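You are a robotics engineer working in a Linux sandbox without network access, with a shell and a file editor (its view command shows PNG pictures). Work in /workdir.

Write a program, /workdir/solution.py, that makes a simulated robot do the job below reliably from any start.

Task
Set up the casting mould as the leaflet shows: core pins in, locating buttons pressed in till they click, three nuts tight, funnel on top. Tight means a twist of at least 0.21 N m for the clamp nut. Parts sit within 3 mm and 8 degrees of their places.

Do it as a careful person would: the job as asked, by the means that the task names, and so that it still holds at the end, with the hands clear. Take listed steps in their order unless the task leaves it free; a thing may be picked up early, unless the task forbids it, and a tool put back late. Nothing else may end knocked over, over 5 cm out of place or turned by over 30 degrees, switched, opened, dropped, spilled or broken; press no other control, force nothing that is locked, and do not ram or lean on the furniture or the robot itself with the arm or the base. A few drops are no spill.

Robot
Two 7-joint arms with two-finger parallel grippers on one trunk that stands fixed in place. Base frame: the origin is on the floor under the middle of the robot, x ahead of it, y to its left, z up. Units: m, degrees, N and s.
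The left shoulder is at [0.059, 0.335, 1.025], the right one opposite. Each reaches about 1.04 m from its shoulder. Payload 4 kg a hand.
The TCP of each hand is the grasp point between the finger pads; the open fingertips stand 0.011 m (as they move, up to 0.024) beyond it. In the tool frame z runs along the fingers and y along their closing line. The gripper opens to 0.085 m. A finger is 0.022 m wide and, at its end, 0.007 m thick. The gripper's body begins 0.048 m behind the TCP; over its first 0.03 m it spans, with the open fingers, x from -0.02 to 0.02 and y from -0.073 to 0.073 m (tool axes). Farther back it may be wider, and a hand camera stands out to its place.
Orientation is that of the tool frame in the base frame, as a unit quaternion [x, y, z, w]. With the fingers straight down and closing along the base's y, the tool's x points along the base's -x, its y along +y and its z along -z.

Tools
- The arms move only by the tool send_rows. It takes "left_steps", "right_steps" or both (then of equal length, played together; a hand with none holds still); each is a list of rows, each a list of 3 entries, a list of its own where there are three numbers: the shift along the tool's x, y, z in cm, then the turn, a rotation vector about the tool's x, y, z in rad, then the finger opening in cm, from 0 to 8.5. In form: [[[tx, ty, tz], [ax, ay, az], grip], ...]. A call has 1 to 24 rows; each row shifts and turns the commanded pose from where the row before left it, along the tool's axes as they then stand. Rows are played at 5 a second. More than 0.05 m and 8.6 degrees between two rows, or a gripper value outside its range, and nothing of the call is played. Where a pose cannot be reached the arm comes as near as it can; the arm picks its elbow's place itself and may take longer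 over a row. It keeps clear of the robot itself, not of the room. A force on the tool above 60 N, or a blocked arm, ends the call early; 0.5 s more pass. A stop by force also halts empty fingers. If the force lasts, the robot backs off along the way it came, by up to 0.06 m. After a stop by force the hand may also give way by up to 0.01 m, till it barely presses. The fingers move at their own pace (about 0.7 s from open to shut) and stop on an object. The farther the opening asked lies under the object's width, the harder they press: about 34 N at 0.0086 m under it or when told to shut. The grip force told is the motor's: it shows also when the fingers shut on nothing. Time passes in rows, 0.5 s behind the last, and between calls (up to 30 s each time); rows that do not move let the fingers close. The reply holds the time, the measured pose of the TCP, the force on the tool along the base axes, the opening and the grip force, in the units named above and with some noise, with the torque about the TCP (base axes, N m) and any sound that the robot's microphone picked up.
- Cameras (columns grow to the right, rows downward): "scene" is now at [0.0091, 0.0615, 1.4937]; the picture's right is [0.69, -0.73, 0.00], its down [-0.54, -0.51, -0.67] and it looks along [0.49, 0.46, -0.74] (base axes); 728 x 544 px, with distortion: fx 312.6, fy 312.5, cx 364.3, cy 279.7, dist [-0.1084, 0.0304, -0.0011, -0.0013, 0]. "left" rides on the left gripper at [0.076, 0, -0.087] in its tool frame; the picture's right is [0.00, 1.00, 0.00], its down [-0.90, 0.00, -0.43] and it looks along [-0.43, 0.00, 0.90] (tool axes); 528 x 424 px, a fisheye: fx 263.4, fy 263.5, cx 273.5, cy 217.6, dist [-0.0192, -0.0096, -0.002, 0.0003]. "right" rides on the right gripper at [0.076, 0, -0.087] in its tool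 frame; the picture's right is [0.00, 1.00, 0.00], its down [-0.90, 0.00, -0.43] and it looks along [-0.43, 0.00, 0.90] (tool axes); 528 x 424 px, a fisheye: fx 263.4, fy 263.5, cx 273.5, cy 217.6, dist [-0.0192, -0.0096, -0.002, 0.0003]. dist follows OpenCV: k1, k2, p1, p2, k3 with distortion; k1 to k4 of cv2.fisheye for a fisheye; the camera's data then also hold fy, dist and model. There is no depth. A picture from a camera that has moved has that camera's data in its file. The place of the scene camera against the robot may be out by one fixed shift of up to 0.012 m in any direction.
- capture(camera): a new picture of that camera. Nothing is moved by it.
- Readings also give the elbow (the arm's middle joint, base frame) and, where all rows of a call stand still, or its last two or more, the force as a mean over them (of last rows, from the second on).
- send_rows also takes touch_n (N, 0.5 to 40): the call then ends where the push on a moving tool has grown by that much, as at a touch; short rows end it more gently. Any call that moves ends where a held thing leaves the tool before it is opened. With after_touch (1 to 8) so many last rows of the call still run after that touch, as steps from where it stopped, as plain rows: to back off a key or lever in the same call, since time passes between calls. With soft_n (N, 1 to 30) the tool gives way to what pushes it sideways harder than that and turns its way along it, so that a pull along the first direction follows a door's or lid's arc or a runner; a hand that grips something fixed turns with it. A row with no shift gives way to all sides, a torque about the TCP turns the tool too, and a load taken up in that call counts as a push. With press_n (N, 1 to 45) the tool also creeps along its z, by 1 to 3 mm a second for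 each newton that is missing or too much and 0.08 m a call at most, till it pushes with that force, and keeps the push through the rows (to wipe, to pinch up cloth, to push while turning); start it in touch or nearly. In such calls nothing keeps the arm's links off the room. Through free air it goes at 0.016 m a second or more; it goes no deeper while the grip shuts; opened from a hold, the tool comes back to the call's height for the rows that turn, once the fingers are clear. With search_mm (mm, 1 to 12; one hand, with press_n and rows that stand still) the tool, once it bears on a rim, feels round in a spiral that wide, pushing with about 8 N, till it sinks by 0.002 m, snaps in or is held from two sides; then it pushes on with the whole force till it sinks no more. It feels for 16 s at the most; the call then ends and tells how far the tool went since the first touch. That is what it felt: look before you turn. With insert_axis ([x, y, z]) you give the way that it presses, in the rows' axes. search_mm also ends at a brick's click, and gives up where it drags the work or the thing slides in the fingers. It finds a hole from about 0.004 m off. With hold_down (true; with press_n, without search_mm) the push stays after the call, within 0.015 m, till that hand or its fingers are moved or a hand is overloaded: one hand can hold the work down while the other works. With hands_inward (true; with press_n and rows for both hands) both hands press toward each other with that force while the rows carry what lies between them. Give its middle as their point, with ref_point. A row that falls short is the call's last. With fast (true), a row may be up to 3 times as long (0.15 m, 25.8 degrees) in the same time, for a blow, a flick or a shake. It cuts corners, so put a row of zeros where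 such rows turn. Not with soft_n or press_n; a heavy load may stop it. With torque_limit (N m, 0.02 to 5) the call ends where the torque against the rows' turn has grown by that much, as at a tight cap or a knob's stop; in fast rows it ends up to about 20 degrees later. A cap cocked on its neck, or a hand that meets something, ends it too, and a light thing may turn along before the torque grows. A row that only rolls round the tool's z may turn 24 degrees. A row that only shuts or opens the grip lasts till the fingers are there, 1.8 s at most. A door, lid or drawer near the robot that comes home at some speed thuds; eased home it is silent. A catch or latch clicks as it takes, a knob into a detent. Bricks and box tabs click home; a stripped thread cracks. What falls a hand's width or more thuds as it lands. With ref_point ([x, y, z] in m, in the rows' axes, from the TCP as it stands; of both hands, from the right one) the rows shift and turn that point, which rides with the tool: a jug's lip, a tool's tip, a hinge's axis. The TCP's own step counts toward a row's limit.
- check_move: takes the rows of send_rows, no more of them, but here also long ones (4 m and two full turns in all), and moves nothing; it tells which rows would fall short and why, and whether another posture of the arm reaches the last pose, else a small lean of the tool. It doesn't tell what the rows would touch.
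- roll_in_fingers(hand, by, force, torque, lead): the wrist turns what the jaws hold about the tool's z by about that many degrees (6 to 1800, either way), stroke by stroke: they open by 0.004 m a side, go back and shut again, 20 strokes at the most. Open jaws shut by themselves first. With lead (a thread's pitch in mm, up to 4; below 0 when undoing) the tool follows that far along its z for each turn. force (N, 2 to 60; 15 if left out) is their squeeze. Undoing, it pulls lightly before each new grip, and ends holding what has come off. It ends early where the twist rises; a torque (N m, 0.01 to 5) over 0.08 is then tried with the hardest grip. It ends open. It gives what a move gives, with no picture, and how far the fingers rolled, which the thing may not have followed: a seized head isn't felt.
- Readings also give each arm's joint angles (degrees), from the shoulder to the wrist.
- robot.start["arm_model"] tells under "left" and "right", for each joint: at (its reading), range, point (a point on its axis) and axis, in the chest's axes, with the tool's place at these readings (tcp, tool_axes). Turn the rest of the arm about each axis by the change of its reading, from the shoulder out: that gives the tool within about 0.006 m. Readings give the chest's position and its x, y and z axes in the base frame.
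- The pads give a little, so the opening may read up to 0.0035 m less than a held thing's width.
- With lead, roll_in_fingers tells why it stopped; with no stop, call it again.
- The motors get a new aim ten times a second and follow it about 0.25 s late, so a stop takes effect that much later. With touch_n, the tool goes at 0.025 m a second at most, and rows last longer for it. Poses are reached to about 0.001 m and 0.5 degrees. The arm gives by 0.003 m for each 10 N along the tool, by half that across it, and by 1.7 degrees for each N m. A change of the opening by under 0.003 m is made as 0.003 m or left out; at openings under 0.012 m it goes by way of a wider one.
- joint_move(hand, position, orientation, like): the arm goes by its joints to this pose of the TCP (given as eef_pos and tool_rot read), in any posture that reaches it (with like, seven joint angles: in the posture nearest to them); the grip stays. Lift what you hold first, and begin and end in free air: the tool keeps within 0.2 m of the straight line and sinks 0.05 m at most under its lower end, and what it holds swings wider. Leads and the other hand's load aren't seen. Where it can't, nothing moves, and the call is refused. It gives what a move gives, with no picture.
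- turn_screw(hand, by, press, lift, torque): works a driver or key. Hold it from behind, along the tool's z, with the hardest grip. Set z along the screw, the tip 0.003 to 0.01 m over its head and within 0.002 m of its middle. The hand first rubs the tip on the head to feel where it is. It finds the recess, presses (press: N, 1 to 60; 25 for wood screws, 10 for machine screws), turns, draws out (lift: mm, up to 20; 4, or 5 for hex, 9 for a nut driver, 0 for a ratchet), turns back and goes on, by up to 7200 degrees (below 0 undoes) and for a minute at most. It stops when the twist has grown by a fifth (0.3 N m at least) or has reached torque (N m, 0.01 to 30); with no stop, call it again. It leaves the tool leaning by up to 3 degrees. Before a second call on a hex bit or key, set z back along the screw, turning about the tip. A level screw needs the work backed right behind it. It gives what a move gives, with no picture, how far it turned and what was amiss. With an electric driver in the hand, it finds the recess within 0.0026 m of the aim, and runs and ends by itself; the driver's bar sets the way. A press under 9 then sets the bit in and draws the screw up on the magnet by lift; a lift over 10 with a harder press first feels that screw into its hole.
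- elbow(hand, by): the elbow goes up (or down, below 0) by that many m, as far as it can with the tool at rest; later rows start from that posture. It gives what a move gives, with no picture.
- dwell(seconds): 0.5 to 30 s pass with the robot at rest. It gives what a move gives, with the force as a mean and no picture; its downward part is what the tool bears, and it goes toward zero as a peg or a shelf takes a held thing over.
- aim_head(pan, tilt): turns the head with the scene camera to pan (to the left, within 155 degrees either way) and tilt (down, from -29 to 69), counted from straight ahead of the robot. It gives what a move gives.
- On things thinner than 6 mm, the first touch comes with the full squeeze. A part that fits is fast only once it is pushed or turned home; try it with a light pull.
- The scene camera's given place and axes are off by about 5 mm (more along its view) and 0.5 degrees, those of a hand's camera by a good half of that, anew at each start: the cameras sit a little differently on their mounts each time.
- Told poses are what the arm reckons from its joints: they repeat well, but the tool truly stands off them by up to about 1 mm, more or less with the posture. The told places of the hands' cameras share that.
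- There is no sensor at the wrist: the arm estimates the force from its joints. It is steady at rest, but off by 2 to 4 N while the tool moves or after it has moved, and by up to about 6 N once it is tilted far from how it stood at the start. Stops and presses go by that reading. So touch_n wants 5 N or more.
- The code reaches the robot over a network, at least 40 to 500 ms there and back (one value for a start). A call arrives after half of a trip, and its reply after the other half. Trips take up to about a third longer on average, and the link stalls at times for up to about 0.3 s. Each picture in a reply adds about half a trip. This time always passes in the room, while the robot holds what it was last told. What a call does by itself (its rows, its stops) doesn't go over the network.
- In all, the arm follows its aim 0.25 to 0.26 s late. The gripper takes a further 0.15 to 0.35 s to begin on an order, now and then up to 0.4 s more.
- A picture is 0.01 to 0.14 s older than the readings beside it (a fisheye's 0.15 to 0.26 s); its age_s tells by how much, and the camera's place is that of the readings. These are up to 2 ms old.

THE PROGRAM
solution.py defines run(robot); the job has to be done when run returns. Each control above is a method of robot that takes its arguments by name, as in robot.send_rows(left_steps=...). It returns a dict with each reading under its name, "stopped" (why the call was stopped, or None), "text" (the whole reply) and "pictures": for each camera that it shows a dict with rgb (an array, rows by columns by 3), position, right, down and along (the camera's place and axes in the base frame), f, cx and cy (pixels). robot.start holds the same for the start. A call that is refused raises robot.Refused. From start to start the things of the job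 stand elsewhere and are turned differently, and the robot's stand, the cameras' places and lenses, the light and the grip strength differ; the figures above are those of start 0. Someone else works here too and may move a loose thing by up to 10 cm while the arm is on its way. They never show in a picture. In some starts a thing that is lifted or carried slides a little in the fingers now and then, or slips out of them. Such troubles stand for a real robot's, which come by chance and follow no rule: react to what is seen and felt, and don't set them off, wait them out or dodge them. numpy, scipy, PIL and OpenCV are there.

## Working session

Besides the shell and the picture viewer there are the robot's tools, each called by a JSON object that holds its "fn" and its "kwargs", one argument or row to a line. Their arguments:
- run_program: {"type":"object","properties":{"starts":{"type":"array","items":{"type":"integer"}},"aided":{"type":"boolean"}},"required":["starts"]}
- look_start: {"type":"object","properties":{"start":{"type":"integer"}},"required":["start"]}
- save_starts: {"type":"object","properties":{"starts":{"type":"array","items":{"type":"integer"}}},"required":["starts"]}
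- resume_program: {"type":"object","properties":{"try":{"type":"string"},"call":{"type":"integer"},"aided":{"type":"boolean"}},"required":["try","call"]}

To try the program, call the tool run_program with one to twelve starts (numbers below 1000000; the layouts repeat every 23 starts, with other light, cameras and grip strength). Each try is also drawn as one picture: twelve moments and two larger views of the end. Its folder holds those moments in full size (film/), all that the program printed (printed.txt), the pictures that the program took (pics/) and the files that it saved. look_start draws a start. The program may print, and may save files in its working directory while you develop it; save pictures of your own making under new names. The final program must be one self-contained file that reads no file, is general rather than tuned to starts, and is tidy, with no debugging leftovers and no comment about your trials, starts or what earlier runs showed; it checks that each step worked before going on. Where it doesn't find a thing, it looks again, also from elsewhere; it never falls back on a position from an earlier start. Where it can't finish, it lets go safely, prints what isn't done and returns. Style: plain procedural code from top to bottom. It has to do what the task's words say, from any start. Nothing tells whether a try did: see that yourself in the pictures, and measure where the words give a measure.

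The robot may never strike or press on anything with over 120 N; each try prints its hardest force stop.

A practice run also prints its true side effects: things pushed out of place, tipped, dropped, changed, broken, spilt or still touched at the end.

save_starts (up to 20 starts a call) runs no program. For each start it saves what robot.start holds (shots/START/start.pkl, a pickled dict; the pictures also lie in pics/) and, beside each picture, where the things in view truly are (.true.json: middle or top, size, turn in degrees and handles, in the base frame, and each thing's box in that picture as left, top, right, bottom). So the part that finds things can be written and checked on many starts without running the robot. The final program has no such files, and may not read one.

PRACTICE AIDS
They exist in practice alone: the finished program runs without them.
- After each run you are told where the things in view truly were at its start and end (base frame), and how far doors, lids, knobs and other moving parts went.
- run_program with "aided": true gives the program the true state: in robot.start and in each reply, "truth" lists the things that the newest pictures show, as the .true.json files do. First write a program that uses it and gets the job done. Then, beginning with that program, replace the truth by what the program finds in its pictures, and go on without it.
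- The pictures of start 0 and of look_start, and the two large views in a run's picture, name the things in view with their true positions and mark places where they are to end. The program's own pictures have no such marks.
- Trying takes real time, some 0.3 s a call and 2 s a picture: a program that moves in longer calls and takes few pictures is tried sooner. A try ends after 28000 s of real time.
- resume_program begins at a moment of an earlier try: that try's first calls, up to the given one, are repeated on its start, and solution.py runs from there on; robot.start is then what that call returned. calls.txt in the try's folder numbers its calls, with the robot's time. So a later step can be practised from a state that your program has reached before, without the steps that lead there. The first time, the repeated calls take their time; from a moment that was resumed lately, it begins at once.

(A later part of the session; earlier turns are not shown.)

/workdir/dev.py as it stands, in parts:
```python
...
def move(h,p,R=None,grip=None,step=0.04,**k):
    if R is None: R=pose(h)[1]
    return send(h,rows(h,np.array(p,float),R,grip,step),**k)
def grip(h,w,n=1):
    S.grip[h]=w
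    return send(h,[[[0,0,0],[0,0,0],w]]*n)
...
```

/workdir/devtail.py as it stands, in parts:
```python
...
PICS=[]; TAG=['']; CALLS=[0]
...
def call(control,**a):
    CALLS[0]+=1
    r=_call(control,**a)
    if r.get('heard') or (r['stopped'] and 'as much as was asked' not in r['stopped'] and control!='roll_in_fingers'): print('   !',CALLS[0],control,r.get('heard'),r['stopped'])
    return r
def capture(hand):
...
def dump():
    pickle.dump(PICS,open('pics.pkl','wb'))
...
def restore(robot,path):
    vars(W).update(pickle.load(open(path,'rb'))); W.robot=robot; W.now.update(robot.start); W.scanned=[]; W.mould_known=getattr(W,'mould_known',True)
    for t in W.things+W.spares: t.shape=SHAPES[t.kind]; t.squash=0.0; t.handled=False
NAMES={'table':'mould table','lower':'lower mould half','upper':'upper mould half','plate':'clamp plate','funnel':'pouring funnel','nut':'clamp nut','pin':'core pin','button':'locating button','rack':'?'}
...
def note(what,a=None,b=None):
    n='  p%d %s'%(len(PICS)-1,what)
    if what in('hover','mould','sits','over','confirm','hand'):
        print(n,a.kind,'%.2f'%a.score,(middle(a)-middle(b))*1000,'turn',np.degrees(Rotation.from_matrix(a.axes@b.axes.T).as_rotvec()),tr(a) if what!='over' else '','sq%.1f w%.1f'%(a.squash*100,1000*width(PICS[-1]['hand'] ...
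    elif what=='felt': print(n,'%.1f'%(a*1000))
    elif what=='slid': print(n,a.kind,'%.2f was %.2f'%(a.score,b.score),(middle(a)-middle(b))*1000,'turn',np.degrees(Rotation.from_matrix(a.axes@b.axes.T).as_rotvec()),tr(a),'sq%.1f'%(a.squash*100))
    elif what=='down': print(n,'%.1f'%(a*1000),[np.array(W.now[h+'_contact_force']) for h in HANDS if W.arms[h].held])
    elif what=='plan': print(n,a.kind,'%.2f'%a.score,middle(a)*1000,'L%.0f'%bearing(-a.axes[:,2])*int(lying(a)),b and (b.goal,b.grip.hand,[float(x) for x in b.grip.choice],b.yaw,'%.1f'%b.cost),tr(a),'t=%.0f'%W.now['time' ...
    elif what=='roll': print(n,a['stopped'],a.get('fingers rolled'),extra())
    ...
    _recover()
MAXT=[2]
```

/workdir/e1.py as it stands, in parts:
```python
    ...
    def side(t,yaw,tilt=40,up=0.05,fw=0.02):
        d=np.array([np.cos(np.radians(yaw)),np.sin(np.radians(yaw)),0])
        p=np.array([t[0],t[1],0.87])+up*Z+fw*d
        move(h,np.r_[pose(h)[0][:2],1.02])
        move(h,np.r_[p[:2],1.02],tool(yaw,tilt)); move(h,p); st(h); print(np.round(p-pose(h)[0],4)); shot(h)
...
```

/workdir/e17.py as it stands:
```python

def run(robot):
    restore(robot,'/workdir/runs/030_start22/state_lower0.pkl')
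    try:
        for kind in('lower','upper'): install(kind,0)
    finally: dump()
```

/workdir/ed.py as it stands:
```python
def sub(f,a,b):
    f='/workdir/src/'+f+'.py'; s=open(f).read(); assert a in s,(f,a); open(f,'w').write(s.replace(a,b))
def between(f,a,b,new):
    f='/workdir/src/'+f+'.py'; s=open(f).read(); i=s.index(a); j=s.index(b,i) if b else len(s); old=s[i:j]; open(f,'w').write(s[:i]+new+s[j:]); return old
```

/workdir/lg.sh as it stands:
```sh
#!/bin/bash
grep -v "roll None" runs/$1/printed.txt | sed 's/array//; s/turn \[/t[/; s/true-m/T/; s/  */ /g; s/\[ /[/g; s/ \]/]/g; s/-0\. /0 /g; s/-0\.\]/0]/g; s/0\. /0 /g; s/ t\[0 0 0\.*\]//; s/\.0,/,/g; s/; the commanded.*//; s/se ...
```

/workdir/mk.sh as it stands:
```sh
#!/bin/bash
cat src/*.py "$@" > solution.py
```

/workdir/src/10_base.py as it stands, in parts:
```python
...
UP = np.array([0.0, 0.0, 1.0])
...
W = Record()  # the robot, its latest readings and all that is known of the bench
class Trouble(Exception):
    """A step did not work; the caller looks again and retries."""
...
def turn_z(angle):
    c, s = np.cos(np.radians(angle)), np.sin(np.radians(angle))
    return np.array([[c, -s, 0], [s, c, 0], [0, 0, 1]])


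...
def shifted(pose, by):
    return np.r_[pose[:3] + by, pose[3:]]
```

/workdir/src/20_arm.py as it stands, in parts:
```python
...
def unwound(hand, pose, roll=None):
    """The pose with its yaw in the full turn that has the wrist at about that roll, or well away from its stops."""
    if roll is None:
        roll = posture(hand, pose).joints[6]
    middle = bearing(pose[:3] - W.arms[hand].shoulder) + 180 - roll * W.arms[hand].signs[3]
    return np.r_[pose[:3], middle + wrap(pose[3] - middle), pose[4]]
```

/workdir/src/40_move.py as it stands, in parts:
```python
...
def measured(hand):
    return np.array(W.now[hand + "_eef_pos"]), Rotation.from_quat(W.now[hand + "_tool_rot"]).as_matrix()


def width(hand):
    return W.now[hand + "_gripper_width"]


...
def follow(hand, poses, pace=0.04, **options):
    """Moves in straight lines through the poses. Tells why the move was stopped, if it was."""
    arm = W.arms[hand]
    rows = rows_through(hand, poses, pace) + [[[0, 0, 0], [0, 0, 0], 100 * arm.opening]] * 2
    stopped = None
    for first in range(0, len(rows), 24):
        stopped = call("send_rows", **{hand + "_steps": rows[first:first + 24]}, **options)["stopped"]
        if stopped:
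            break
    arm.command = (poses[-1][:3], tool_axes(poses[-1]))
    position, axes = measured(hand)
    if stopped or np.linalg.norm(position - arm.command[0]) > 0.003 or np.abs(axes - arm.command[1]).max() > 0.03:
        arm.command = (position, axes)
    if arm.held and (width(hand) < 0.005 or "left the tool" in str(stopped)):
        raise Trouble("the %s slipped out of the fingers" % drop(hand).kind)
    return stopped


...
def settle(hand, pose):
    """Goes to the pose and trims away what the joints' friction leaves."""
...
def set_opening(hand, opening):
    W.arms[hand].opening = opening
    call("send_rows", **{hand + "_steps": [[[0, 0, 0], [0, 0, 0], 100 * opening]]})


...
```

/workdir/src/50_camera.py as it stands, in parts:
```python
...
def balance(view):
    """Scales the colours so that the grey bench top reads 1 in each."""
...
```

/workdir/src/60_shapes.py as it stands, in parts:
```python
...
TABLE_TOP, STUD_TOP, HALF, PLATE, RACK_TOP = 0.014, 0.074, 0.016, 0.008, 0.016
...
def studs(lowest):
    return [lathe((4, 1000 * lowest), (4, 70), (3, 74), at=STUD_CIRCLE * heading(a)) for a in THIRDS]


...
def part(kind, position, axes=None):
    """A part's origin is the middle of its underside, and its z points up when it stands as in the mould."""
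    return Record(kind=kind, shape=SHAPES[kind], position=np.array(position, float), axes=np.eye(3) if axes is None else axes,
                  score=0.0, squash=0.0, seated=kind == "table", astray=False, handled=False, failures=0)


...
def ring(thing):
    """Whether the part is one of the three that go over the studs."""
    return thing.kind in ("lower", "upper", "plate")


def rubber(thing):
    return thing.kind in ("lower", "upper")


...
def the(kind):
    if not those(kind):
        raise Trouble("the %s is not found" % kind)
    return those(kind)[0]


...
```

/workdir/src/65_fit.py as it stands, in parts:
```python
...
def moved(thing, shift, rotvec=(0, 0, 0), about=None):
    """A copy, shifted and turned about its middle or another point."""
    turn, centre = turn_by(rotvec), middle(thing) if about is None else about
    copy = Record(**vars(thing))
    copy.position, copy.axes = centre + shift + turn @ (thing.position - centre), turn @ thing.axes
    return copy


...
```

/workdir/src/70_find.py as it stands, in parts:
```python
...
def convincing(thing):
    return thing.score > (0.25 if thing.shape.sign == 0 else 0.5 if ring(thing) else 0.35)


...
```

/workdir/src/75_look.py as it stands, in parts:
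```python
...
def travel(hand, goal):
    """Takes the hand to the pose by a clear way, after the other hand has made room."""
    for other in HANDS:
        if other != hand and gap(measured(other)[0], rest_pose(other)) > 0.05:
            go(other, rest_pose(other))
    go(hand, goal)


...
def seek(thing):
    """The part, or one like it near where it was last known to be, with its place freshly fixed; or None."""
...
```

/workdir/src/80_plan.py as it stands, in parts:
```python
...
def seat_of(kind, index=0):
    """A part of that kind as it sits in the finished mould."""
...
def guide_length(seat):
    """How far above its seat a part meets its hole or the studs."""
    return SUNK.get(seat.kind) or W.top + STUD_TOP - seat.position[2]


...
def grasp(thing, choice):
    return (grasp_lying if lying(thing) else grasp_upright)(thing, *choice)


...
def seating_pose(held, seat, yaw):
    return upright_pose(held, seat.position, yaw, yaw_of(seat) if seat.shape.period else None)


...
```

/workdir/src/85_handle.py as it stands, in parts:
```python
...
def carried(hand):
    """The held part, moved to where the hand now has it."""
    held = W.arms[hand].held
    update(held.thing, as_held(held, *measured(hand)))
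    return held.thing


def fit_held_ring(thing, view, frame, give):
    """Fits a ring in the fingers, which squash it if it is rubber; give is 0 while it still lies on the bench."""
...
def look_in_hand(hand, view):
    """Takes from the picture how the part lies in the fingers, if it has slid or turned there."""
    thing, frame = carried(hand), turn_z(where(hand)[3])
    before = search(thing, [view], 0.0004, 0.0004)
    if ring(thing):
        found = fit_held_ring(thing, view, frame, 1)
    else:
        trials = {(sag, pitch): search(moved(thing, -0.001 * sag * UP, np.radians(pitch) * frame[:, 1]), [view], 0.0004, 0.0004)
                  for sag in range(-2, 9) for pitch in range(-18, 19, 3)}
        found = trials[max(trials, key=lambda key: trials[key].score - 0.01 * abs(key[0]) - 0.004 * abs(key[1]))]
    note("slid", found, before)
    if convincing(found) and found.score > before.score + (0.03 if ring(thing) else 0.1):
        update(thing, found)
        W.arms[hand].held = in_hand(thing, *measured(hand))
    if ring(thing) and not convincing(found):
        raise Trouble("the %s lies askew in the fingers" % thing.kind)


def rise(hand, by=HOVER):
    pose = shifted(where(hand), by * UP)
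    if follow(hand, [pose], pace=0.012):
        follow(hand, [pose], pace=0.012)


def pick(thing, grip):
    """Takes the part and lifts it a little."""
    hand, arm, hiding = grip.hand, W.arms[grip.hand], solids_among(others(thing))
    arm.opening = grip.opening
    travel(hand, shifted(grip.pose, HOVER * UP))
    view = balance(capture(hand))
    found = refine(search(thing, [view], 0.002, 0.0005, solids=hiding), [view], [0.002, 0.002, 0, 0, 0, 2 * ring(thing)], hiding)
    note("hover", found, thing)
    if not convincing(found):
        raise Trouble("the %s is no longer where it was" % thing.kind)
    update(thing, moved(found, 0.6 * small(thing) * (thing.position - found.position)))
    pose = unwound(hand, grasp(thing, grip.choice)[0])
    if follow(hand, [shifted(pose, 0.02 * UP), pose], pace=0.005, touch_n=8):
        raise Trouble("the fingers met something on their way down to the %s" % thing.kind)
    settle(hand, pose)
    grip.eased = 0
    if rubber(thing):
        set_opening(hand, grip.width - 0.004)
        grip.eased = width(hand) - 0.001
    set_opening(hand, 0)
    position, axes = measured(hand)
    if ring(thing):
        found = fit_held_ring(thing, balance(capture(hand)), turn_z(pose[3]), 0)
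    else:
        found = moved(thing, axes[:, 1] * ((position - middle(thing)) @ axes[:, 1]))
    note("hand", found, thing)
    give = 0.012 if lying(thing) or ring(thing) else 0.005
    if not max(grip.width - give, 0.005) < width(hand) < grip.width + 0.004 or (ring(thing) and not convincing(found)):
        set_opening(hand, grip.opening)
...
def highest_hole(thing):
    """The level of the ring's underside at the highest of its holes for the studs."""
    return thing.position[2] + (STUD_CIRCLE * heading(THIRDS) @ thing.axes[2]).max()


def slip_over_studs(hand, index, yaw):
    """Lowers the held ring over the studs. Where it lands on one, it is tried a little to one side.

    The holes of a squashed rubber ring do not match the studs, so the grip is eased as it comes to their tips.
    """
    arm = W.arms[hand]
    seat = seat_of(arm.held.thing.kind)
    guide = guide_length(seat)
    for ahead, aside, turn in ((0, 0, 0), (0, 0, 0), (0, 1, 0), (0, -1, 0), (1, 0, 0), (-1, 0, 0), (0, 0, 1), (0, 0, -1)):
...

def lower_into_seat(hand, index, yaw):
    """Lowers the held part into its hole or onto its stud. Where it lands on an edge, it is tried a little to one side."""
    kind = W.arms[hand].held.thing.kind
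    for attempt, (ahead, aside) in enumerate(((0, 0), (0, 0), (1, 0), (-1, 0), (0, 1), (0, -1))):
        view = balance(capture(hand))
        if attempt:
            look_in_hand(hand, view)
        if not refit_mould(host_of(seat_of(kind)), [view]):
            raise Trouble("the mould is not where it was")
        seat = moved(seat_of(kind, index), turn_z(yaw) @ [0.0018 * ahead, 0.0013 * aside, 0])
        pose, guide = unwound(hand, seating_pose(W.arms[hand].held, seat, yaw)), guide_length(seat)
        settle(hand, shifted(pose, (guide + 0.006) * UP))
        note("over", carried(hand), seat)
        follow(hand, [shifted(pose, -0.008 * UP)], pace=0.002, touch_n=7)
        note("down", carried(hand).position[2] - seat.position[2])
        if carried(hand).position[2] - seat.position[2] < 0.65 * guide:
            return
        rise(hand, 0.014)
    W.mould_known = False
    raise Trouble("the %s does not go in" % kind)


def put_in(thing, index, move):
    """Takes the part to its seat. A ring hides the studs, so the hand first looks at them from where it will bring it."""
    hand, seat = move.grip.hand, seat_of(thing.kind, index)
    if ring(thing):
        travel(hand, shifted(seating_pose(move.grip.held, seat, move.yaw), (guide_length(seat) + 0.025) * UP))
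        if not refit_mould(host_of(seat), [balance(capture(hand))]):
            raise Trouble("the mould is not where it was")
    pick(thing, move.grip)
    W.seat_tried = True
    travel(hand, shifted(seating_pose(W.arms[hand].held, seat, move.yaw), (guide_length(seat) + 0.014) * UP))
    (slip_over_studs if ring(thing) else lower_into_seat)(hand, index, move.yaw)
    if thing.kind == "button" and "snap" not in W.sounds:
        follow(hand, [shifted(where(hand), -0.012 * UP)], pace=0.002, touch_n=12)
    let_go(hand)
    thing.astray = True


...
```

```bash
cd /workdir; cat runs/031_start22/printed.txt; ./lg.sh 030_start22 | head -60; ./lg.sh 030_start3 | head -60
```

```text
lower 0 60:60.7/1.1N 59:60.4/2.7N sq0.1 58:60.1/3.5N 57:60.1/5.7N sq0.7 56:59.7/7.9N 54:59.1/11.1N 50:58.7/17.7N 0:58.4/20.0N sq3.1 F -1.7 -4.7
lower 15 58:60.4/4.3N 0:58.4/20.1N
lower 30 58:60.4/4.1N 0:58.7/20.0N
lower 45 58:60.1/3.7N 0:58.4/20.3N
lower 60 58:60.4/3.9N 0:58.7/20.9N
lower -30 58:60.4/3.7N 0:58.7/20.5N
upper 0 60:61.1/1.5N 59:60.1/1.1N sq-0.2 58:58.7/2.2N 57:58.7/3.4N sq-0.2 56:58.7/6.0N 54:58.7/9.8N 50:58.7/20.7N 0:58.7/20.5N sq-0.3 F -0.6 -4.0
upper 15 58:60.4/3.4N 0:56.8/18.8N
upper 30 58:59.7/3.6N 0:56.8/19.2N
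upper 45 58:58.7/1.6N 0:57.8/19.0N
upper 60 58:59.1/2.8N 0:58.7/20.9N
upper -30 58:60.7/5.7N 0:60.4/20.7N
 p10 felt -1.2
top 0.8702 [304.6 295.2] ra0.82 lo0.84 up0.92 pl0.92 ta0.71 fu0.89 nu0.78 nu0.75 nu0.74 pi0.88 pi0.87 pi0.82 bu0.58 bu0.39 bu0.38 t=102
[saved lower0 at t=106.00]
 p12 mould table 0.66 [0.7 0.6 0] t[0 0 0.2] T [-0.1 -0.5 -0.2] yaw -90.0 tilt 0 
 p13 plan lower 0.86 [435.2 560 878.2] ('seat', 'left', [150, 0, -1, 0.0], 120, '0.0') T [-0.2 0 -0.2] yaw -70.0 tilt 0 t=117
 p14 mould table 0.85 [-0.5 -0.6 0] t[0 0 -0.1] T [0.5 0.1 -0.2] yaw -90.0 tilt 0 
 p15 hover lower 0.83 [-1. -0.3 0.] t[0 0 0.2] T [0.8 0.3 -0.2] yaw -70.0 tilt 0 
 p16 hand lower 0.79 [-0.7 -0.6 0.] t[0 0 0.1] T [0.5 0 -0.2] yaw -70.0 tilt 0 sq2.5 w58.7
 p17 slid lower 0.81 was 0.80 [-0.3 -0.2 -0.2] t[0.1 0.2 0] T [0.7 0.1 0.1] yaw -90.0 tilt 0 sq2.8
 p17 over lower 0.79 [-0.1 -0.2 63.8] t[-0.2 0 0.] 
 p17 down 55.5 [([-2.1, 0.5, -2.2])]
 p18 slid lower 0.82 was 0.76 [-0.1 0.3 -0.2] t[-1.2 1.1 0.1] T [1.2 -0.3 0.4] yaw -90.0 tilt 4 sq2.6
 p19 slid lower 0.81 was 0.81 [-0.3 -0.1 0.3] t[0.1 0.2 -0.2] T [0.9 0.3 -0.7] yaw -90.0 tilt 2 sq2.6
 p19 over lower 0.82 [-0.3 0.5 63.7] t[-1.4 1. 0.2] 
 p19 down 55.0 [([-1.3, 1.5, -2.])]
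 p20 slid lower 0.81 was 0.79 [0.2 0.3 0.6] t[-0.9 0.4 -0.1] T [0.6 0.4 0.1] yaw -90.0 tilt 3 sq2.8
 p21 slid lower 0.81 was 0.78 [0.1 0 0.8] t[-0.9 0.5 -0.1] T [0.6 -0.4 -0.1] yaw -90.0 tilt 2 sq2.7
 p21 over lower 0.82 [-0.3 0.1 64.2] t[-1.5 0.7 -0.2] 
 p21 down 54.2 [([-1.9, 2.6, -2.6])]
 p22 slid lower 0.81 was 0.71 [0.1 0.2 0.9] t[-1.5 0.8 -0.1] T [1.1 0.3 -0.5] yaw -90.0 tilt 4 sq2.7
 p23 slid lower 0.81 was 0.80 [-0.2 0.2 -0.3] t[0.2 0.4 -0.1] T [0.6 0.2 -0.6] yaw -90.0 tilt 3 sq2.8
lower 1: the lower does not go over the studs
 p25 mould table 0.72 [-0.3 -0.2 0] T [0.8 0.3 -0.2] yaw -90.0 tilt 0 
 p26 sits lower 0.01 [-0.1 1.2 57.7] t[1.6 0.5 0.] T [-100.2 168.1 -71.9] yaw -70.0 tilt 0 
 p27 sits lower 0.01 [1.1 1.1 64.9] t[0.9 0.8 -0.1] T [-101.3 168.2 -79.1] yaw -70.0 tilt 0 
 p28 plan lower 0.85 [433.6 559.3 878.2] ('seat', 'left', [80, 0, 1, 0.0], 0, '0.1') T [0.4 -0.3 -0.2] yaw -70.0 tilt 0 t=206
 p29 mould table 0.65 [0.9 0.2 0] t[0 0 0.1] T [-0.2 0.1 -0.2] yaw -90.0 tilt 0 
 p30 hover lower 0.81 [0.1 0.1 0.] t[0 0 0.1] T [0.3 -0.5 -0.2] yaw -70.0 tilt 0 
 p31 hand lower 0.75 [0.1 -0.3 0.] t[0 0 -0.1] T [-0.8 -0.2 -0.2] yaw -70.0 tilt 0 sq2.8 w58.1
 p32 slid lower 0.79 was 0.80 [0 -0.2 0.] t[0.2 -0.3 0.1] T [0.7 0.5 -0.4] yaw 150.0 tilt 0 sq2.4
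 p32 over lower 0.75 [-0.7 0.6 64.8] t[0.3 0.1 -120.4] 
 p32 down 55.0 [([-0.4, 0.8, -2.9])]
 p33 slid lower 0.82 was 0.56 [0.1 0 0.4] t[-0.7 0.3 0.2] T [0.1 -0.1 -0.6] yaw 150.0 tilt 1 sq-0.3
 p34 slid lower 0.80 was 0.80 [0.4 -0.4 -0.4] t[-0.1 -0.1 0.] T [0.1 0.2 0.3] yaw 150.0 tilt 1 sq-0.3
 p34 over lower 0.82 [0 0.3 64.4] t[-0.8 -0.5 -120.2] 
 p34 down 0.1 [([-6.2, 1.9, 9.8])]
 p35 sits lower 0.77 [0.6 -0.2 0.1] t[0.5 0.2 -0.2] T [-0.8 0.3 -0.3] yaw 150.0 tilt 0 
[saved upper0 at t=276.40]
 p36 plan upper 0.85 [613.1 569.9 878.2] ('seat', 'left', [270, 0, -1, 0.0], 120, '0.0') T [-0.1 0.1 -0.2] yaw -105.0 tilt 0 t=280
 p37 mould table 0.62 [-0.3 0.1 0.] T [0.1 0.1 -0.2] yaw -90.0 tilt 0 
 p38 hover upper 0.83 [-0.1 -0.2 0.] t[0 0 -0.1] T [0 0.3 -0.2] yaw -105.0 tilt 0 
 p39 hand upper 0.86 [1.3 -1.2 0.] t[0 0 -0.1] T [-0.4 0.5 -0.2] yaw -105.0 tilt 0 sq6.0 w55.1
 p40 slid upper 0.79 was 0.78 [-0.2 -0.3 0.2] t[-0.1 0 0.] T [0.5 -0.1 0.1] yaw 150.0 tilt 1 sq6.1
 p40 over upper 0.86 [0.1 -0.7 48.1] t[-0.2 -0.4 -119.8] 
 p40 down 40.9 [([-0.2, 0 , -2.3])]
 p41 slid upper 0.84 was 0.55 [0.3 0.2 1.] t[-1.8 -1.6 -0.1] T [1.3 0.5 -0.5] yaw 150.0 tilt 3 sq5.9
 p42 slid upper 0.79 was 0.80 [0.2 0 0.] t[0.1 0 0.1] T [1.2 0.3 -0.6] yaw 150.0 tilt 2 sq6.0
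 p42 over upper 0.84 [0.4 -0.7 47.5] t[-1. -0.9 -120.] 
 p42 down 43.7 [([-2.3, -1.4, -3.4])]
 p43 slid upper 0.84 was 0.78 [-0.3 0.1 -0.5] t[-0.4 -0.9 0.1] T [1.3 0.4 0.5] yaw 150.0 tilt 2 sq6.0
 p44 slid upper 0.80 was 0.81 [0.1 -0.1 -0.1] t[-0.1 0 -0.1] T [0.6 0 0.5] yaw 150.0 tilt 2 sq6.2
 p44 over upper 0.84 [0.2 0 47.7] t[-1. -0.4 -119.8] 
 p44 down 40.2 [([-0.6, 0.8, -2.3])]
 p45 slid upper 0.81 was 0.49 [0.2 0.2 1.6] t[-2. -1.2 0.] T [1.5 0.6 -0.1] yaw 150.0 tilt 3 sq5.8
 p46 slid upper 0.76 was 0.75 [-0.1 0 -0.3] t[0.1 0 0.1] T [1.3 0 -0.3] yaw 150.0 tilt 3 sq5.7
 p46 over upper 0.81 [0.5 0.2 48.2] t[-2.3 -1.3 -119.8] 
 p46 down 44.9 [([-0.8, 0.3, -3.3])]
 p47 slid upper 0.79 was 0.78 [0 0 -0.2] t[0 0.1 0] T [1.1 0.6 0.] yaw 150.0 tilt 2 sq6.3
 p48 slid upper 0.79 was 0.76 [-0.2 0 -0.4] t[0 0.2 0.] T [1.5 0 0.3] yaw 150.0 tilt 2 sq6.1
 p48 over upper 0.79 [0.2 -0.7 48.2] t[-2.4 -1.3 -119.7] 
 p17 felt 0.2
top 0.8701 [304. 297.1] ra0.81 lo0.81 up0.92 pl0.92 ta0.70 fu0.74 nu0.77 nu0.75 nu0.61 pi0.86 pi0.86 pi0.84 bu0.56 bu0.45 bu0.36 t=185
[saved lower0 at t=193.40]
 p19 mould table 0.77 [-0.3 -0.1 0] t[0 0 0.2] T [0.1 -1. -0.1] yaw -135.0 tilt 0 
 p20 plan lower 0.83 [668.9 53.7 878.1] ('seat', 'right', [270, -10, -1, 0.0], 120, '0.2') T [-0.9 -0.7 -0.1] yaw -115.0 tilt 0 t=224
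 p21 mould table 0.75 [-0.4 -0.3 0] T [0.5 -0.7 -0.1] yaw -135.0 tilt 0 
 p22 hover lower 0.83 [-0.3 -0.9 0] t[0 0 0.2] T [-0.5 0.2 -0.1] yaw -115.0 tilt 0 
 p23 hand lower 0.78 [1.2 -0.2 0] T [-0.8 0.4 -0.1] yaw -115.0 tilt 0 sq4.3 w58.4
 p24 slid lower 0.83 was 0.83 [0 0.5 -0.4] t[0.3 0 -0.1] T [0.2 0.2 0.4] yaw 105.0 tilt 0 sq3.8
 p24 over lower 0.78 [0.2 0.5 64.] t[0 -0.1 -120.1] 
 p24 down 59.1 [([-3.4, 0.3, -2.9])]
 p25 slid lower 0.84 was 0.84 [-0.2 0.5 -0.3] t[0.4 0 0] T [0.4 0.1 0.9] yaw 105.0 tilt 1 sq3.9
 p26 slid lower 0.84 was 0.84 [-0.1 0.5 -0.5] t[0.4 0.1 -0.1] T [-0.2 0 0.6] yaw 105.0 tilt 1 sq3.9
 p26 over lower 0.78 [0.4 -0.1 64.2] t[-0.4 0 -119.7] 
 p26 down 57.6 [([-1.5, 1.2, -3.3])]
 p27 slid lower 0.84 was 0.84 [-0.1 0.2 -0.3] t[0.2 0 0] T [-0.1 0.3 0.7] yaw 106.0 tilt 1 sq3.8
 p28 slid lower 0.83 was 0.83 [-0.3 0.4 -0.6] t[0.2 0.1 -0.1] T [0.5 -0.4 1.] yaw 106.0 tilt 1 sq3.8
 p28 over lower 0.78 [-0.1 -0.2 63.8] t[-0.3 -0.1 -120.1] 
 p28 down 58.6 [([-0.7, 0.1, -1.4])]
 p29 slid lower 0.84 was 0.84 [-0.4 0.4 -0.5] t[0.1 0.1 -0.1] T [0.7 -0.5 0.7] yaw 105.0 tilt 1 sq3.9
 p30 slid lower 0.84 was 0.84 [-0.3 0.1 -0.2] t[0.2 0.1 0.] T [0.2 0.3 0.7] yaw 105.0 tilt 0 sq3.9
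 p30 over lower 0.78 [0.1 -0.2 63.9] t[0 0 -120.2] 
 p30 down 59.4 [([-3.4, 0 , -3.1])]
 p31 slid lower 0.83 was 0.84 [-0.1 0.5 -0.6] t[0.1 0 -0.1] T [0.5 -0.3 1.1] yaw 105.0 tilt 0 sq3.9
 p32 slid lower 0.84 was 0.84 [-0.2 0.3 -0.3] t[0.2 0.2 0.] T [0.4 0.2 0.5] yaw 105.0 tilt 0 sq4.0
 p32 over lower 0.78 [-0.5 -0.1 63.9] t[-0.2 0.1 -120.2] 
 p32 down 57.8 [([0.2, 1. , -1.6])]
 p33 slid lower 0.84 was 0.84 [0.1 0.3 0.1] t[0 0.1 0] T [0.7 0 0.9] yaw 105.0 tilt 1 sq3.9
 p34 slid lower 0.84 was 0.84 [-0.1 0.4 0.] t[0 0.1 0.1] T [1. -0.5 0.5] yaw 105.0 tilt 1 sq3.9
 p34 over lower 0.78 [0.5 -0.4 64.2] t[0.1 0.5 -119.7] 
 p34 down 57.7 [([-0.1, 0.4, -1.9])]
 p35 slid lower 0.84 was 0.84 [-0.3 0.3 -0.2] t[-0.1 0.1 0.] T [0.5 0.1 0.8] yaw 105.0 tilt 1 sq3.9
 p36 slid lower 0.84 was 0.84 [-0.3 0.4 0.1] t[0 0.1 -0.1] T [0.6 0.4 0.2] yaw 105.0 tilt 1 sq3.9
 p36 over lower 0.78 [-0.5 0.7 63.7] t[-0.5 -0.1 -119.9] 
 p36 down 57.8 [([-1.2, 1.4, -2.8])]
 p37 slid lower 0.84 was 0.84 [-0.3 0.2 0.1] t[-0.4 0.1 0.] T [0.1 -0.4 0.6] yaw 106.0 tilt 1 sq3.9
 p38 slid lower 0.84 was 0.84 [-0.2 0.1 -0.1] t[-0.5 0.1 -0.1] T [0.2 0.1 0.8] yaw 106.0 tilt 1 sq3.9
 p38 over lower 0.78 [0.3 0.4 64.1] t[0.1 0 -119.8] 
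 p38 down 57.6 [([-1.1, 1.5, -1.3])]
 p39 slid lower 0.84 was 0.84 [0.1 0.4 -0.1] t[-0.6 0.2 0] T [-0.1 -0.5 1.] yaw 104.0 tilt 1 sq3.9
lower 1: the lower does not go over the studs
 p41 mould table 0.63 [0.6 0.3 0] t[0 0 -0.1] T [-0.1 -1. -0.1] yaw -135.0 tilt 0 
 p42 sits lower 0.01 [-1. 0.5 38.1] T [50.9 189.5 -52.2] yaw -115.0 tilt 0 
 p43 sits lower 0.02 [-1. -0.5 37.9] t[-0.3 -0.2 0.] T [50.9 190.5 -52.] yaw -115.0 tilt 0 
 p44 plan lower 0.81 [669.3 53.2 878.1] ('seat', 'right', [100, 10, 1, 0.0], 120, '0.2') T [-0.3 -0.2 -0.1] yaw -115.0 tilt 0 t=385
 p45 mould table 0.88 [-0.5 -1.3 0] t[0 0 0.1] T [0.4 0.3 -0.1] yaw -135.0 tilt 0 
 p46 hover lower 0.78 [-0.4 -0.5 0] t[0 0 -0.3] T [0 0.4 -0.1] yaw -115.0 tilt 0 
 p47 hand lower 0.74 [-0.4 0.3 0] t[0 0 0.1] T [0.5 0.1 -0.1] yaw -115.0 tilt 0 sq4.3 w58.1
 p48 slid lower 0.81 was 0.78 [-0.9 0.1 -0.9] t[0.8 0.7 0.3] T [0.8 0.8 0.9] yaw -15.0 tilt 0 sq3.5
 p48 over lower 0.74 [-0.1 0 64.1] t[-0.1 -0.3 120.] 
 p48 down 58.1 [([-1.2, 0 , -1.1])]
 p49 slid lower 0.83 was 0.80 [-0.7 0 -0.3] t[0.7 1.1 0.2] T [0.6 1.1 0.6] yaw -14.0 tilt 1 sq3.6
 p50 slid lower 0.81 was 0.81 [-0.6 0.2 -0.1] t[0.1 0 0.1] T [0.8 1.4 0.1] yaw -15.0 tilt 1 sq3.6
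 p50 over lower 0.83 [-0.2 0.1 64.5] t[0.5 -0.8 119.9] 
 p50 down 54.8 [([-1.8, 2.5, -3.5])]
 p51 slid lower 0.83 was 0.76 [-0.3 0.2 0.8] t[1.6 0.7 0.2] T [0.3 0.1 -0.1] yaw -15.0 tilt 4 sq4.0
 p52 slid lower 0.81 was 0.81 [-0.4 0 -0.2] t[0 0 -0.1] T [0.4 1.2 1.] yaw -15.0 tilt 2 sq3.7
 p52 over lower 0.83 [-0.5 -0.6 63.6] t[1.3 -2.4 120.1] 
 p52 down 60.0 [([-0.4, 3.7, -3.4])]
 p53 slid lower 0.83 was 0.81 [-0.7 0 -0.3] t[0.2 0.5 0.] T [0.1 0.8 0.2] yaw -15.0 tilt 2 sq3.7
```

```bash
cd /workdir; cat > e19.py <<'EOF'

def run(robot):
    restore(robot,'/workdir/runs/030_start22/state_lower0.pkl'); hand='left'; arm=W.arms[hand]
    try:
      for kind,base in (('lower',150),('upper',270),('upper',150)):
        t=seek(the(kind))
        pose,w=grasp(t,(base,0,-1,0)); pose=unwound(hand,pose); arm.opening=w+0.014
        travel(hand,shifted(pose,0.03*UP)); follow(hand,[pose],pace=0.01)
        set_opening(hand,w-0.004); print(kind,'w %.1f first %.1f/%.1fN'%(w*1000,width(hand)*1000,W.now[hand+'_grip_force']))
        set_opening(hand,0); print('  full %.1f/%.1fN'%(width(hand)*1000,W.now[hand+'_grip_force']))
        for o in (0.054,0.055,0.056,0.057,0.058):
            set_opening(hand,0)
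            follow(hand,[shifted(pose,0.004*UP)],pace=0.005)
            set_opening(hand,o); a=(width(hand)*1000,W.now[hand+'_grip_force']); call('dwell',seconds=2)
            f=fit_held_ring(moved(t,0.004*UP),balance(capture(hand)),turn_z(pose[3]),1)
            T=[x for x in PICS[-1]['truth'] if x['name']==NAMES[kind]][0]
            print('  %.0f: %.1f/%.1fN then %.1f/%.1fN sq%.1f'%(o*1000,*a,width(hand)*1000,W.now[hand+'_grip_force'],f.squash*100),'z %.1f tilt %s'%(T['centre'][2]*1000-878,T['tilt']))
            follow(hand,[pose],pace=0.005)
            set_opening(hand,w+0.012)
        rise(hand,0.03)
    finally: dump()
EOF
./mk.sh devtail.py e19.py
```

```text
(no output)
```

{"fn": "resume_program", "kwargs": {
  "try": "030_start22",
  "call": 43,
  "aided": true
}}

```text
start 22: the program ran to its end; ended at 307 s after 144 calls; force stops 0; side effects: none; picture: runs/033_start22/film.png
truly, at the start (base frame, m): mould table middle [0.535, 0.39, 0.907], turned -90.0 degrees; lower mould half middle [0.435, 0.56, 0.878], turned -70.0 degrees; core pin middle [0.343, 0.421, 0.882], turned -126.0 degrees; core pin middle [0.516, 0.279, 0.882], turned 46.0 degrees; core pin middle [0.388, 0.25, 0.882], turned 68.0 degrees; upper mould half middle [0.613, 0.57, 0.878], turned -105.0 degrees; clamp plate middle [0.433, 0.73, 0.874], turned -87.0 degrees; pouring funnel middle [0.653, 0.341, 0.893], turned -84.0 degrees; locating button middle [0.346, 0.723, 0.877], turned -92.0 degrees; locating button middle [0.428, 0.288, 0.877], turned -37.0 degrees; locating button middle [0.619, 0.255, 0.877], turned 167.0 degrees; clamp nut middle [0.73, 0.304, 0.877], turned 48.0 degrees; clamp nut middle [0.818, 0.334, 0.877], turned -10.0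 degrees; clamp nut middle [0.801, 0.248, 0.877], turned -68.0 degrees; fan setting middle [0.581, -0.1, 0.807], turned -90.0 degrees
truly, at the end (base frame, m): mould table middle [0.535, 0.39, 0.907], turned -90.0 degrees; lower mould half middle [0.435, 0.56, 0.878], turned -71.0 degrees; core pin middle [0.343, 0.421, 0.882], turned -126.0 degrees; core pin middle [0.516, 0.279, 0.882], turned 46.0 degrees; core pin middle [0.388, 0.25, 0.882], turned 68.0 degrees; upper mould half middle [0.613, 0.568, 0.878], turned -105.0 degrees; clamp plate middle [0.433, 0.73, 0.874], turned -87.0 degrees; pouring funnel middle [0.653, 0.341, 0.893], turned -84.0 degrees; locating button middle [0.428, 0.288, 0.877], turned -37.0 degrees; locating button middle [0.619, 0.255, 0.877], turned 167.0 degrees; clamp nut middle [0.73, 0.304, 0.877], turned 48.0 degrees; clamp nut middle [0.818, 0.334, 0.877], turned -10.0 degrees; clamp nut middle [0.801, 0.248, 0.877], turned -68.0 degrees; leaflet middle [0.801, 0.6, 1.003], turned -90.0 degrees; top drawer middle [0.543, 0.53, 0.738], slid to 0.0 (shut 0.0, open 0.445); second drawer middle [0.543, 0.53, 0.592], slid to 0.0 (shut 0.0, open 0.445)
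truly, parts that move: top drawer slides from 0 (shut) to 445 (open) mm: 0 at the start, 0 to 0 on the way, 0 at the end; second drawer slides from 0 (shut) to 445 (open) mm: 0 at the start, 0 to 0 on the way, 0 at the end
lower w 61.4 first 59.7/4.8N
  full 58.7/18.2N
  54: 59.1/11.4N then 58.7/11.7N sq2.0 z 1.0 tilt 1
  55: 59.1/9.4N then 59.1/10.4N sq1.7 z 1.0 tilt 1
  56: 59.7/6.2N then 59.7/8.0N sq1.5 z 1.0 tilt 1
  57: 60.1/5.5N then 60.1/4.8N sq1.0 z 1.0 tilt 1
  58: 60.4/3.7N then 60.4/3.4N sq0.2 z 0.0 tilt 0
upper w 61.4 first 58.4/2.8N
  full 56.1/20.0N
  54: 57.1/6.5N then 57.1/6.1N sq2.8 z 1.0 tilt 1
  55: 58.1/5.5N then 57.8/5.1N sq1.8 z 0.0 tilt 0
  56: 58.4/4.3N then 58.4/4.1N sq1.0 z 0.0 tilt 0
  57: 58.4/2.7N then 58.4/2.8N sq0.9 z 0.0 tilt 0
   ! 86 send_rows None stopped in row 3 (left hand): the held thing left the tool; the commanded pose is now the measured one
  58: 58.4/1.1N then 58.7/1.7N sq0.3 z 0.0 tilt 0
upper w 61.4 first 58.7/2.1N
  full 58.7/20.2N
  54: 58.7/10.5N then 58.7/10.4N sq-0.3 z 3.0 tilt 0
  55: 58.7/8.2N then 58.7/8.5N sq-0.3 z 3.0 tilt 0
  56: 58.7/6.2N then 58.7/6.3N sq-0.3 z 3.0 tilt 1
  57: 58.7/2.2N then 58.7/3.0N sq-0.4 z 1.0 tilt 1
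  58: 58.7/2.3N then 58.7/1.9N sq-0.3 z 0.0 tilt 0
```

```bash
cd /workdir; cat > /tmp/p.py <<'EOF'
from ed import *
sub('40_move','''    if arm.held and (width(hand) < 0.005 or "left the tool" in str(stopped)):''','''    if arm.held and not arm.opening and (width(hand) < 0.005 or "left the tool" in str(stopped)):''')
sub('85_handle','''    """Takes from the picture how the part lies in the fingers, if it has slid or turned there."""''','''    """Takes from the picture how the part lies in the fingers, if it has slid or turned there. Tells whether it is seen."""''')
sub('85_handle','''    if ring(thing) and not convincing(found):
        raise Trouble("the %s lies askew in the fingers" % thing.kind)
''','''    return convincing(found)
''')
sub('85_handle','''    grip.eased = 0
    if rubber(thing):
        set_opening(hand, grip.width - 0.004)
        grip.eased = width(hand) - 0.001
    set_opening(hand, 0)
''','''    grip.eased = shut_on_rubber(hand, grip.width) if rubber(thing) else set_opening(hand, 0) or 0
''')
sub('85_handle','''def pick(thing, grip):''','''def shut_on_rubber(hand, breadth):
    """Shuts in two stages, and tells from the two forces at what opening the fingers would only just hold."""
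    set_opening(hand, breadth - 0.004)
    light = W.now[hand + "_grip_force"]
    set_opening(hand, 0)
    return breadth - 0.004 + 0.0086 * (light - 4.5) / max(W.now[hand + "_grip_force"], 15)


def pick(thing, grip):''')
between('85_handle','def slip_over_studs','def lower_into_seat','''def slip_over_studs(hand, yaw):
    """Lowers the held ring over the studs. Where it lands on one, it is tried a little to one side.

    The holes of a squashed rubber ring do not match the studs, so the grip is eased as it comes to their tips;
    from there the ring may glide down ahead of the fingers.
    """
    arm = W.arms[hand]
    seat = seat_of(arm.held.thing.kind)
    guide = guide_length(seat)
    for ahead, aside, turn in ((0, 0, 0), (0, 0, 0), (0, 1, 0), (0, -1, 0), (1, 0, 0), (-1, 0, 0), (0, 0, 1), (0, 0, -1)):
        seen = look_in_hand(hand, balance(capture(hand)))
        if not seen or abs(carried(hand).axes[:, 2] @ measured(hand)[1][:, 1]) > np.radians(3):
            raise Trouble("the %s lies askew in the fingers" % seat.kind)
        aim = moved(seat, turn_z(yaw) @ [0.001 * ahead, 0.001 * aside, 0], 0.014 * turn * UP)
        pose = unwound(hand, seating_pose(arm.held, aim, yaw))
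        settle(hand, shifted(pose, (guide + 0.004) * UP))
        follow(hand, [shifted(pose, guide * UP)], pace=0.002)
        note("over", carried(hand), seat)
        set_opening(hand, arm.grip.eased)
        note("eased", hand)
        follow(hand, [shifted(pose, (guide - 0.01) * UP)], pace=0.001, touch_n=10)
        note("eased", hand)
        note("down", carried(hand).position[2] - seat.position[2])
        if look_in_hand(hand, balance(capture(hand))) and highest_hole(carried(hand)) < W.top + STUD_TOP - 0.005:
            follow(hand, [shifted(pose, -0.0005 * UP)], pace=0.003, touch_n=10)
            note("eased", hand)
            note("down", carried(hand).position[2] - seat.position[2])
            return
        set_opening(hand, 0)
        if width(hand) < 0.005:
            return
        rise(hand, 0.018)
    W.mould_known = False
    raise Trouble("the %s does not go over the studs" % seat.kind)


''')
sub('85_handle','''    (slip_over_studs if ring(thing) else lower_into_seat)(hand, index, move.yaw)
''','''    if ring(thing):
        slip_over_studs(hand, move.yaw)
    else:
        lower_into_seat(hand, index, move.yaw)
''')
sub('85_handle','''    grip.eased = shut_on_rubber(hand, grip.width) if rubber(thing) else set_opening(hand, 0) or 0
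''','''    grip.eased = light_opening(hand, grip.width) if rubber(thing) else 0
''')
between('85_handle','def shut_on_rubber','def pick(thing, grip)','''def shut(hand, thing, breadth):
    """Shuts the fingers on the part. Of a rubber one it tells, from two forces, at what opening they just hold it."""
    if not rubber(thing):
        set_opening(hand, 0)
        return 0
    set_opening(hand, breadth - 0.004)
    light = W.now[hand + "_grip_force"]
    set_opening(hand, 0)
    return breadth - 0.004 + 0.0086 * (light - 4.5) / max(W.now[hand + "_grip_force"], 15)


''')
sub('85_handle','''    grip.eased = light_opening(hand, grip.width) if rubber(thing) else 0
''','''    grip.eased = shut(hand, thing, grip.width)
''')
EOF
cat ed.py; cp /tmp/p.py ./p_.py; python3 p_.py
python3 - <<'EOF'
s=open('/workdir/devtail.py').read()
s=s.replace("    elif what=='felt'","    elif what=='eased': print(n,'%.1f w%.1f F%.1f'%(W.arms[a].opening*1000,width(a)*1000,W.now[a+'_grip_force']))\n    elif what=='felt'")
open('/workdir/devtail.py','w').write(s)
EOF
./mk.sh devtail.py e17.py
```

```text
def sub(f,a,b):
    f='/workdir/src/'+f+'.py'; s=open(f).read(); assert a in s,(f,a); open(f,'w').write(s.replace(a,b))
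def between(f,a,b,new):
    f='/workdir/src/'+f+'.py'; s=open(f).read(); i=s.index(a); j=s.index(b,i) if b else len(s); old=s[i:j]; open(f,'w').write(s[:i]+new+s[j:]); return old
```

{"fn": "resume_program", "kwargs": {
  "try": "030_start22",
  "call": 43,
  "aided": true
}}

```text
start 22: the program ran to its end; ended at 238 s after 89 calls; force stops 0; side effects: none; picture: runs/034_start22/film.png
truly, at the start (base frame, m): mould table middle [0.535, 0.39, 0.907], turned -90.0 degrees; lower mould half middle [0.435, 0.56, 0.878], turned -70.0 degrees; core pin middle [0.343, 0.421, 0.882], turned -126.0 degrees; core pin middle [0.516, 0.279, 0.882], turned 46.0 degrees; core pin middle [0.388, 0.25, 0.882], turned 68.0 degrees; upper mould half middle [0.613, 0.57, 0.878], turned -105.0 degrees; clamp plate middle [0.433, 0.73, 0.874], turned -87.0 degrees; pouring funnel middle [0.653, 0.341, 0.893], turned -84.0 degrees; locating button middle [0.346, 0.723, 0.877], turned -92.0 degrees; locating button middle [0.428, 0.288, 0.877], turned -37.0 degrees; locating button middle [0.619, 0.255, 0.877], turned 167.0 degrees; clamp nut middle [0.73, 0.304, 0.877], turned 48.0 degrees; clamp nut middle [0.818, 0.334, 0.877], turned -10.0 degrees; clamp nut middle [0.801, 0.248, 0.877], turned -68.0 degrees; fan setting middle [0.581, -0.1, 0.807], turned -90.0 degrees
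truly, at the end (base frame, m): mould table middle [0.535, 0.39, 0.907], turned -90.0 degrees; lower mould half middle [0.535, 0.389, 0.892], turned -90.0 degrees; core pin middle [0.343, 0.421, 0.882], turned -126.0 degrees; core pin middle [0.516, 0.279, 0.882], turned 46.0 degrees; core pin middle [0.388, 0.25, 0.882], turned 68.0 degrees; upper mould half middle [0.534, 0.391, 0.908], turned 150.0 degrees; clamp plate middle [0.433, 0.73, 0.874], turned -87.0 degrees; pouring funnel middle [0.653, 0.341, 0.893], turned -84.0 degrees; locating button middle [0.428, 0.288, 0.877], turned -37.0 degrees; locating button middle [0.619, 0.255, 0.877], turned 167.0 degrees; clamp nut middle [0.73, 0.304, 0.877], turned 48.0 degrees; clamp nut middle [0.818, 0.334, 0.877], turned -10.0 degrees; clamp nut middle [0.801, 0.248, 0.877], turned -68.0 degrees; top drawer middle [0.543, 0.53, 0.738], slid to 0.0 (shut 0.0, open 0.445); leaflet middle [0.801, 0.6, 1.003], turned -90.0 degrees
truly, parts that move: top drawer slides from 0 (shut) to 445 (open) mm: 0 at the start, 0 to 0 on the way, 0 at the end; second drawer slides from 0 (shut) to 445 (open) mm: 0 at the start, 0 to 0 on the way, 0 at the end
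[saved lower0 at t=107.10]
  p1 mould table 0.71 [ 0.8  0.4 -0. ] turn [ 0.  0. -0.] true-m [-0.1 -0.3 -0.2] yaw -90.0 tilt 0 
  p2 plan lower 0.86 [435.  559.6 878.2]  ('seat', 'left', [150.0, 0.0, -1.0, 0.0], 120, '0.0') true-m [ 0.   0.4 -0.2] yaw -70.0 tilt 0 t=118
  p3 mould table 0.87 [-0.5 -0.3 -0. ] turn [ 0.  -0.   0.2] true-m [ 0.4 -0.  -0.2] yaw -90.0 tilt 0 
  p4 hover lower 0.84 [-0.7 -0.   0. ] turn [-0.   0.  -0.1] true-m [ 0.7  0.4 -0.2] yaw -70.0 tilt 0 
  p5 hand lower 0.79 [-0.9 -1.1  0. ] turn [ 0.   0.  -0.2] true-m [ 0.6  0.4 -0.2] yaw -70.0 tilt 0 sq2.2 w58.7
  p6 slid lower 0.82 was 0.81 [-0.4 -0.1  0.1] turn [ 0.   0.2 -0.1] true-m [ 0.8 -0.1 -0.3] yaw -90.0 tilt 0 sq2.6
  p6 over lower 0.79 [ 0.5 -0.  60.5] turn [-0.2 -0.  -0.1]  
  p6 eased 57.7 w59.7 F5.0
  p6 eased 57.7 w59.7 F4.1
  p6 down 50.4 [array([-1.8, -0.6,  0. ])]
  p7 slid lower 0.81 was 0.77 [-0.4  0.5 -1.6] turn [ 0.3 -0.2 -0.2] true-m [ 0.1  0.6 -0.9] yaw -90.0 tilt 0 sq0.9
  p7 eased 57.7 w58.4 F1.9
  p7 down 14.2 [array([-2.8, -1.2,  0.9])]
  p8 sits lower 0.77 [-0.2 -0.4 13.6] turn [-4.6  1.6  0. ] true-m [ 0.6  0.4 -0.8] yaw -90.0 tilt 5 
  p9 sits lower 0.75 [ 0.2 -0.9  0.3] turn [ 0.1 -0.1  0.1] true-m [ 0.1 -0.1 -0.5] yaw -90.0 tilt 0 
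[saved upper0 at t=180.00]
  p10 plan upper 0.81 [612.8 569.7 878.2]  ('seat', 'left', [270.0, 0.0, -1.0, 0.0], 120, '0.0') true-m [ 0.2  0.3 -0.2] yaw -105.0 tilt 0 t=183
  p11 mould table 0.70 [ 0.2 -0.1  0. ] turn [ 0.  0. -0.] true-m [ 0.2  0.1 -0.2] yaw -90.0 tilt 0 
  p12 hover upper 0.83 [ 0.2 -0.3  0. ] turn [-0. -0.  0.] true-m [ 0.   0.6 -0.2] yaw -105.0 tilt 0 
  p13 hand upper 0.86 [ 1.1 -1.2  0. ] turn [ 0.  -0.  -0.3] true-m [-0.1  0.8 -0.2] yaw -105.0 tilt 0 sq5.7 w55.1
  p14 slid upper 0.77 was 0.76 [-0.1 -0.4 -0.1] turn [-0.2  0.1  0. ] true-m [ 0.6  0.5 -0. ] yaw 150.0 tilt 1 sq6.0
  p14 over upper 0.86 [ 0.1 -0.2 43.6] turn [  -0.1   -0.  -120.1]  
  p14 eased 56.7 w56.8 F0.1
  p14 eased 56.7 w56.8 F0.0
  p14 down 34.0 [array([-1.8,  2.7, -0.6])]
  p15 slid upper 0.59 was 0.05 [ -0.4  -0.6 -17.3] turn [5.2 2.  0.2] true-m [1.  0.4 0. ] yaw 150.0 tilt 6 sq0.1
  p15 eased 56.7 w57.1 F0.4
  p15 down -5.2 [array([-1.5,  0.7,  0.8])]
  p16 sits upper 0.71 [-0.8  0.8 -0.3] turn [-0.3 -0.2  0.2] true-m [0.  0.3 0.1] yaw 150.0 tilt 0
```

```bash
cd /workdir; sed -i 's/^MAXT=\[2\]/MAXT=[4]/' devtail.py; ./mk.sh devtail.py
```

```text
(no output)
```

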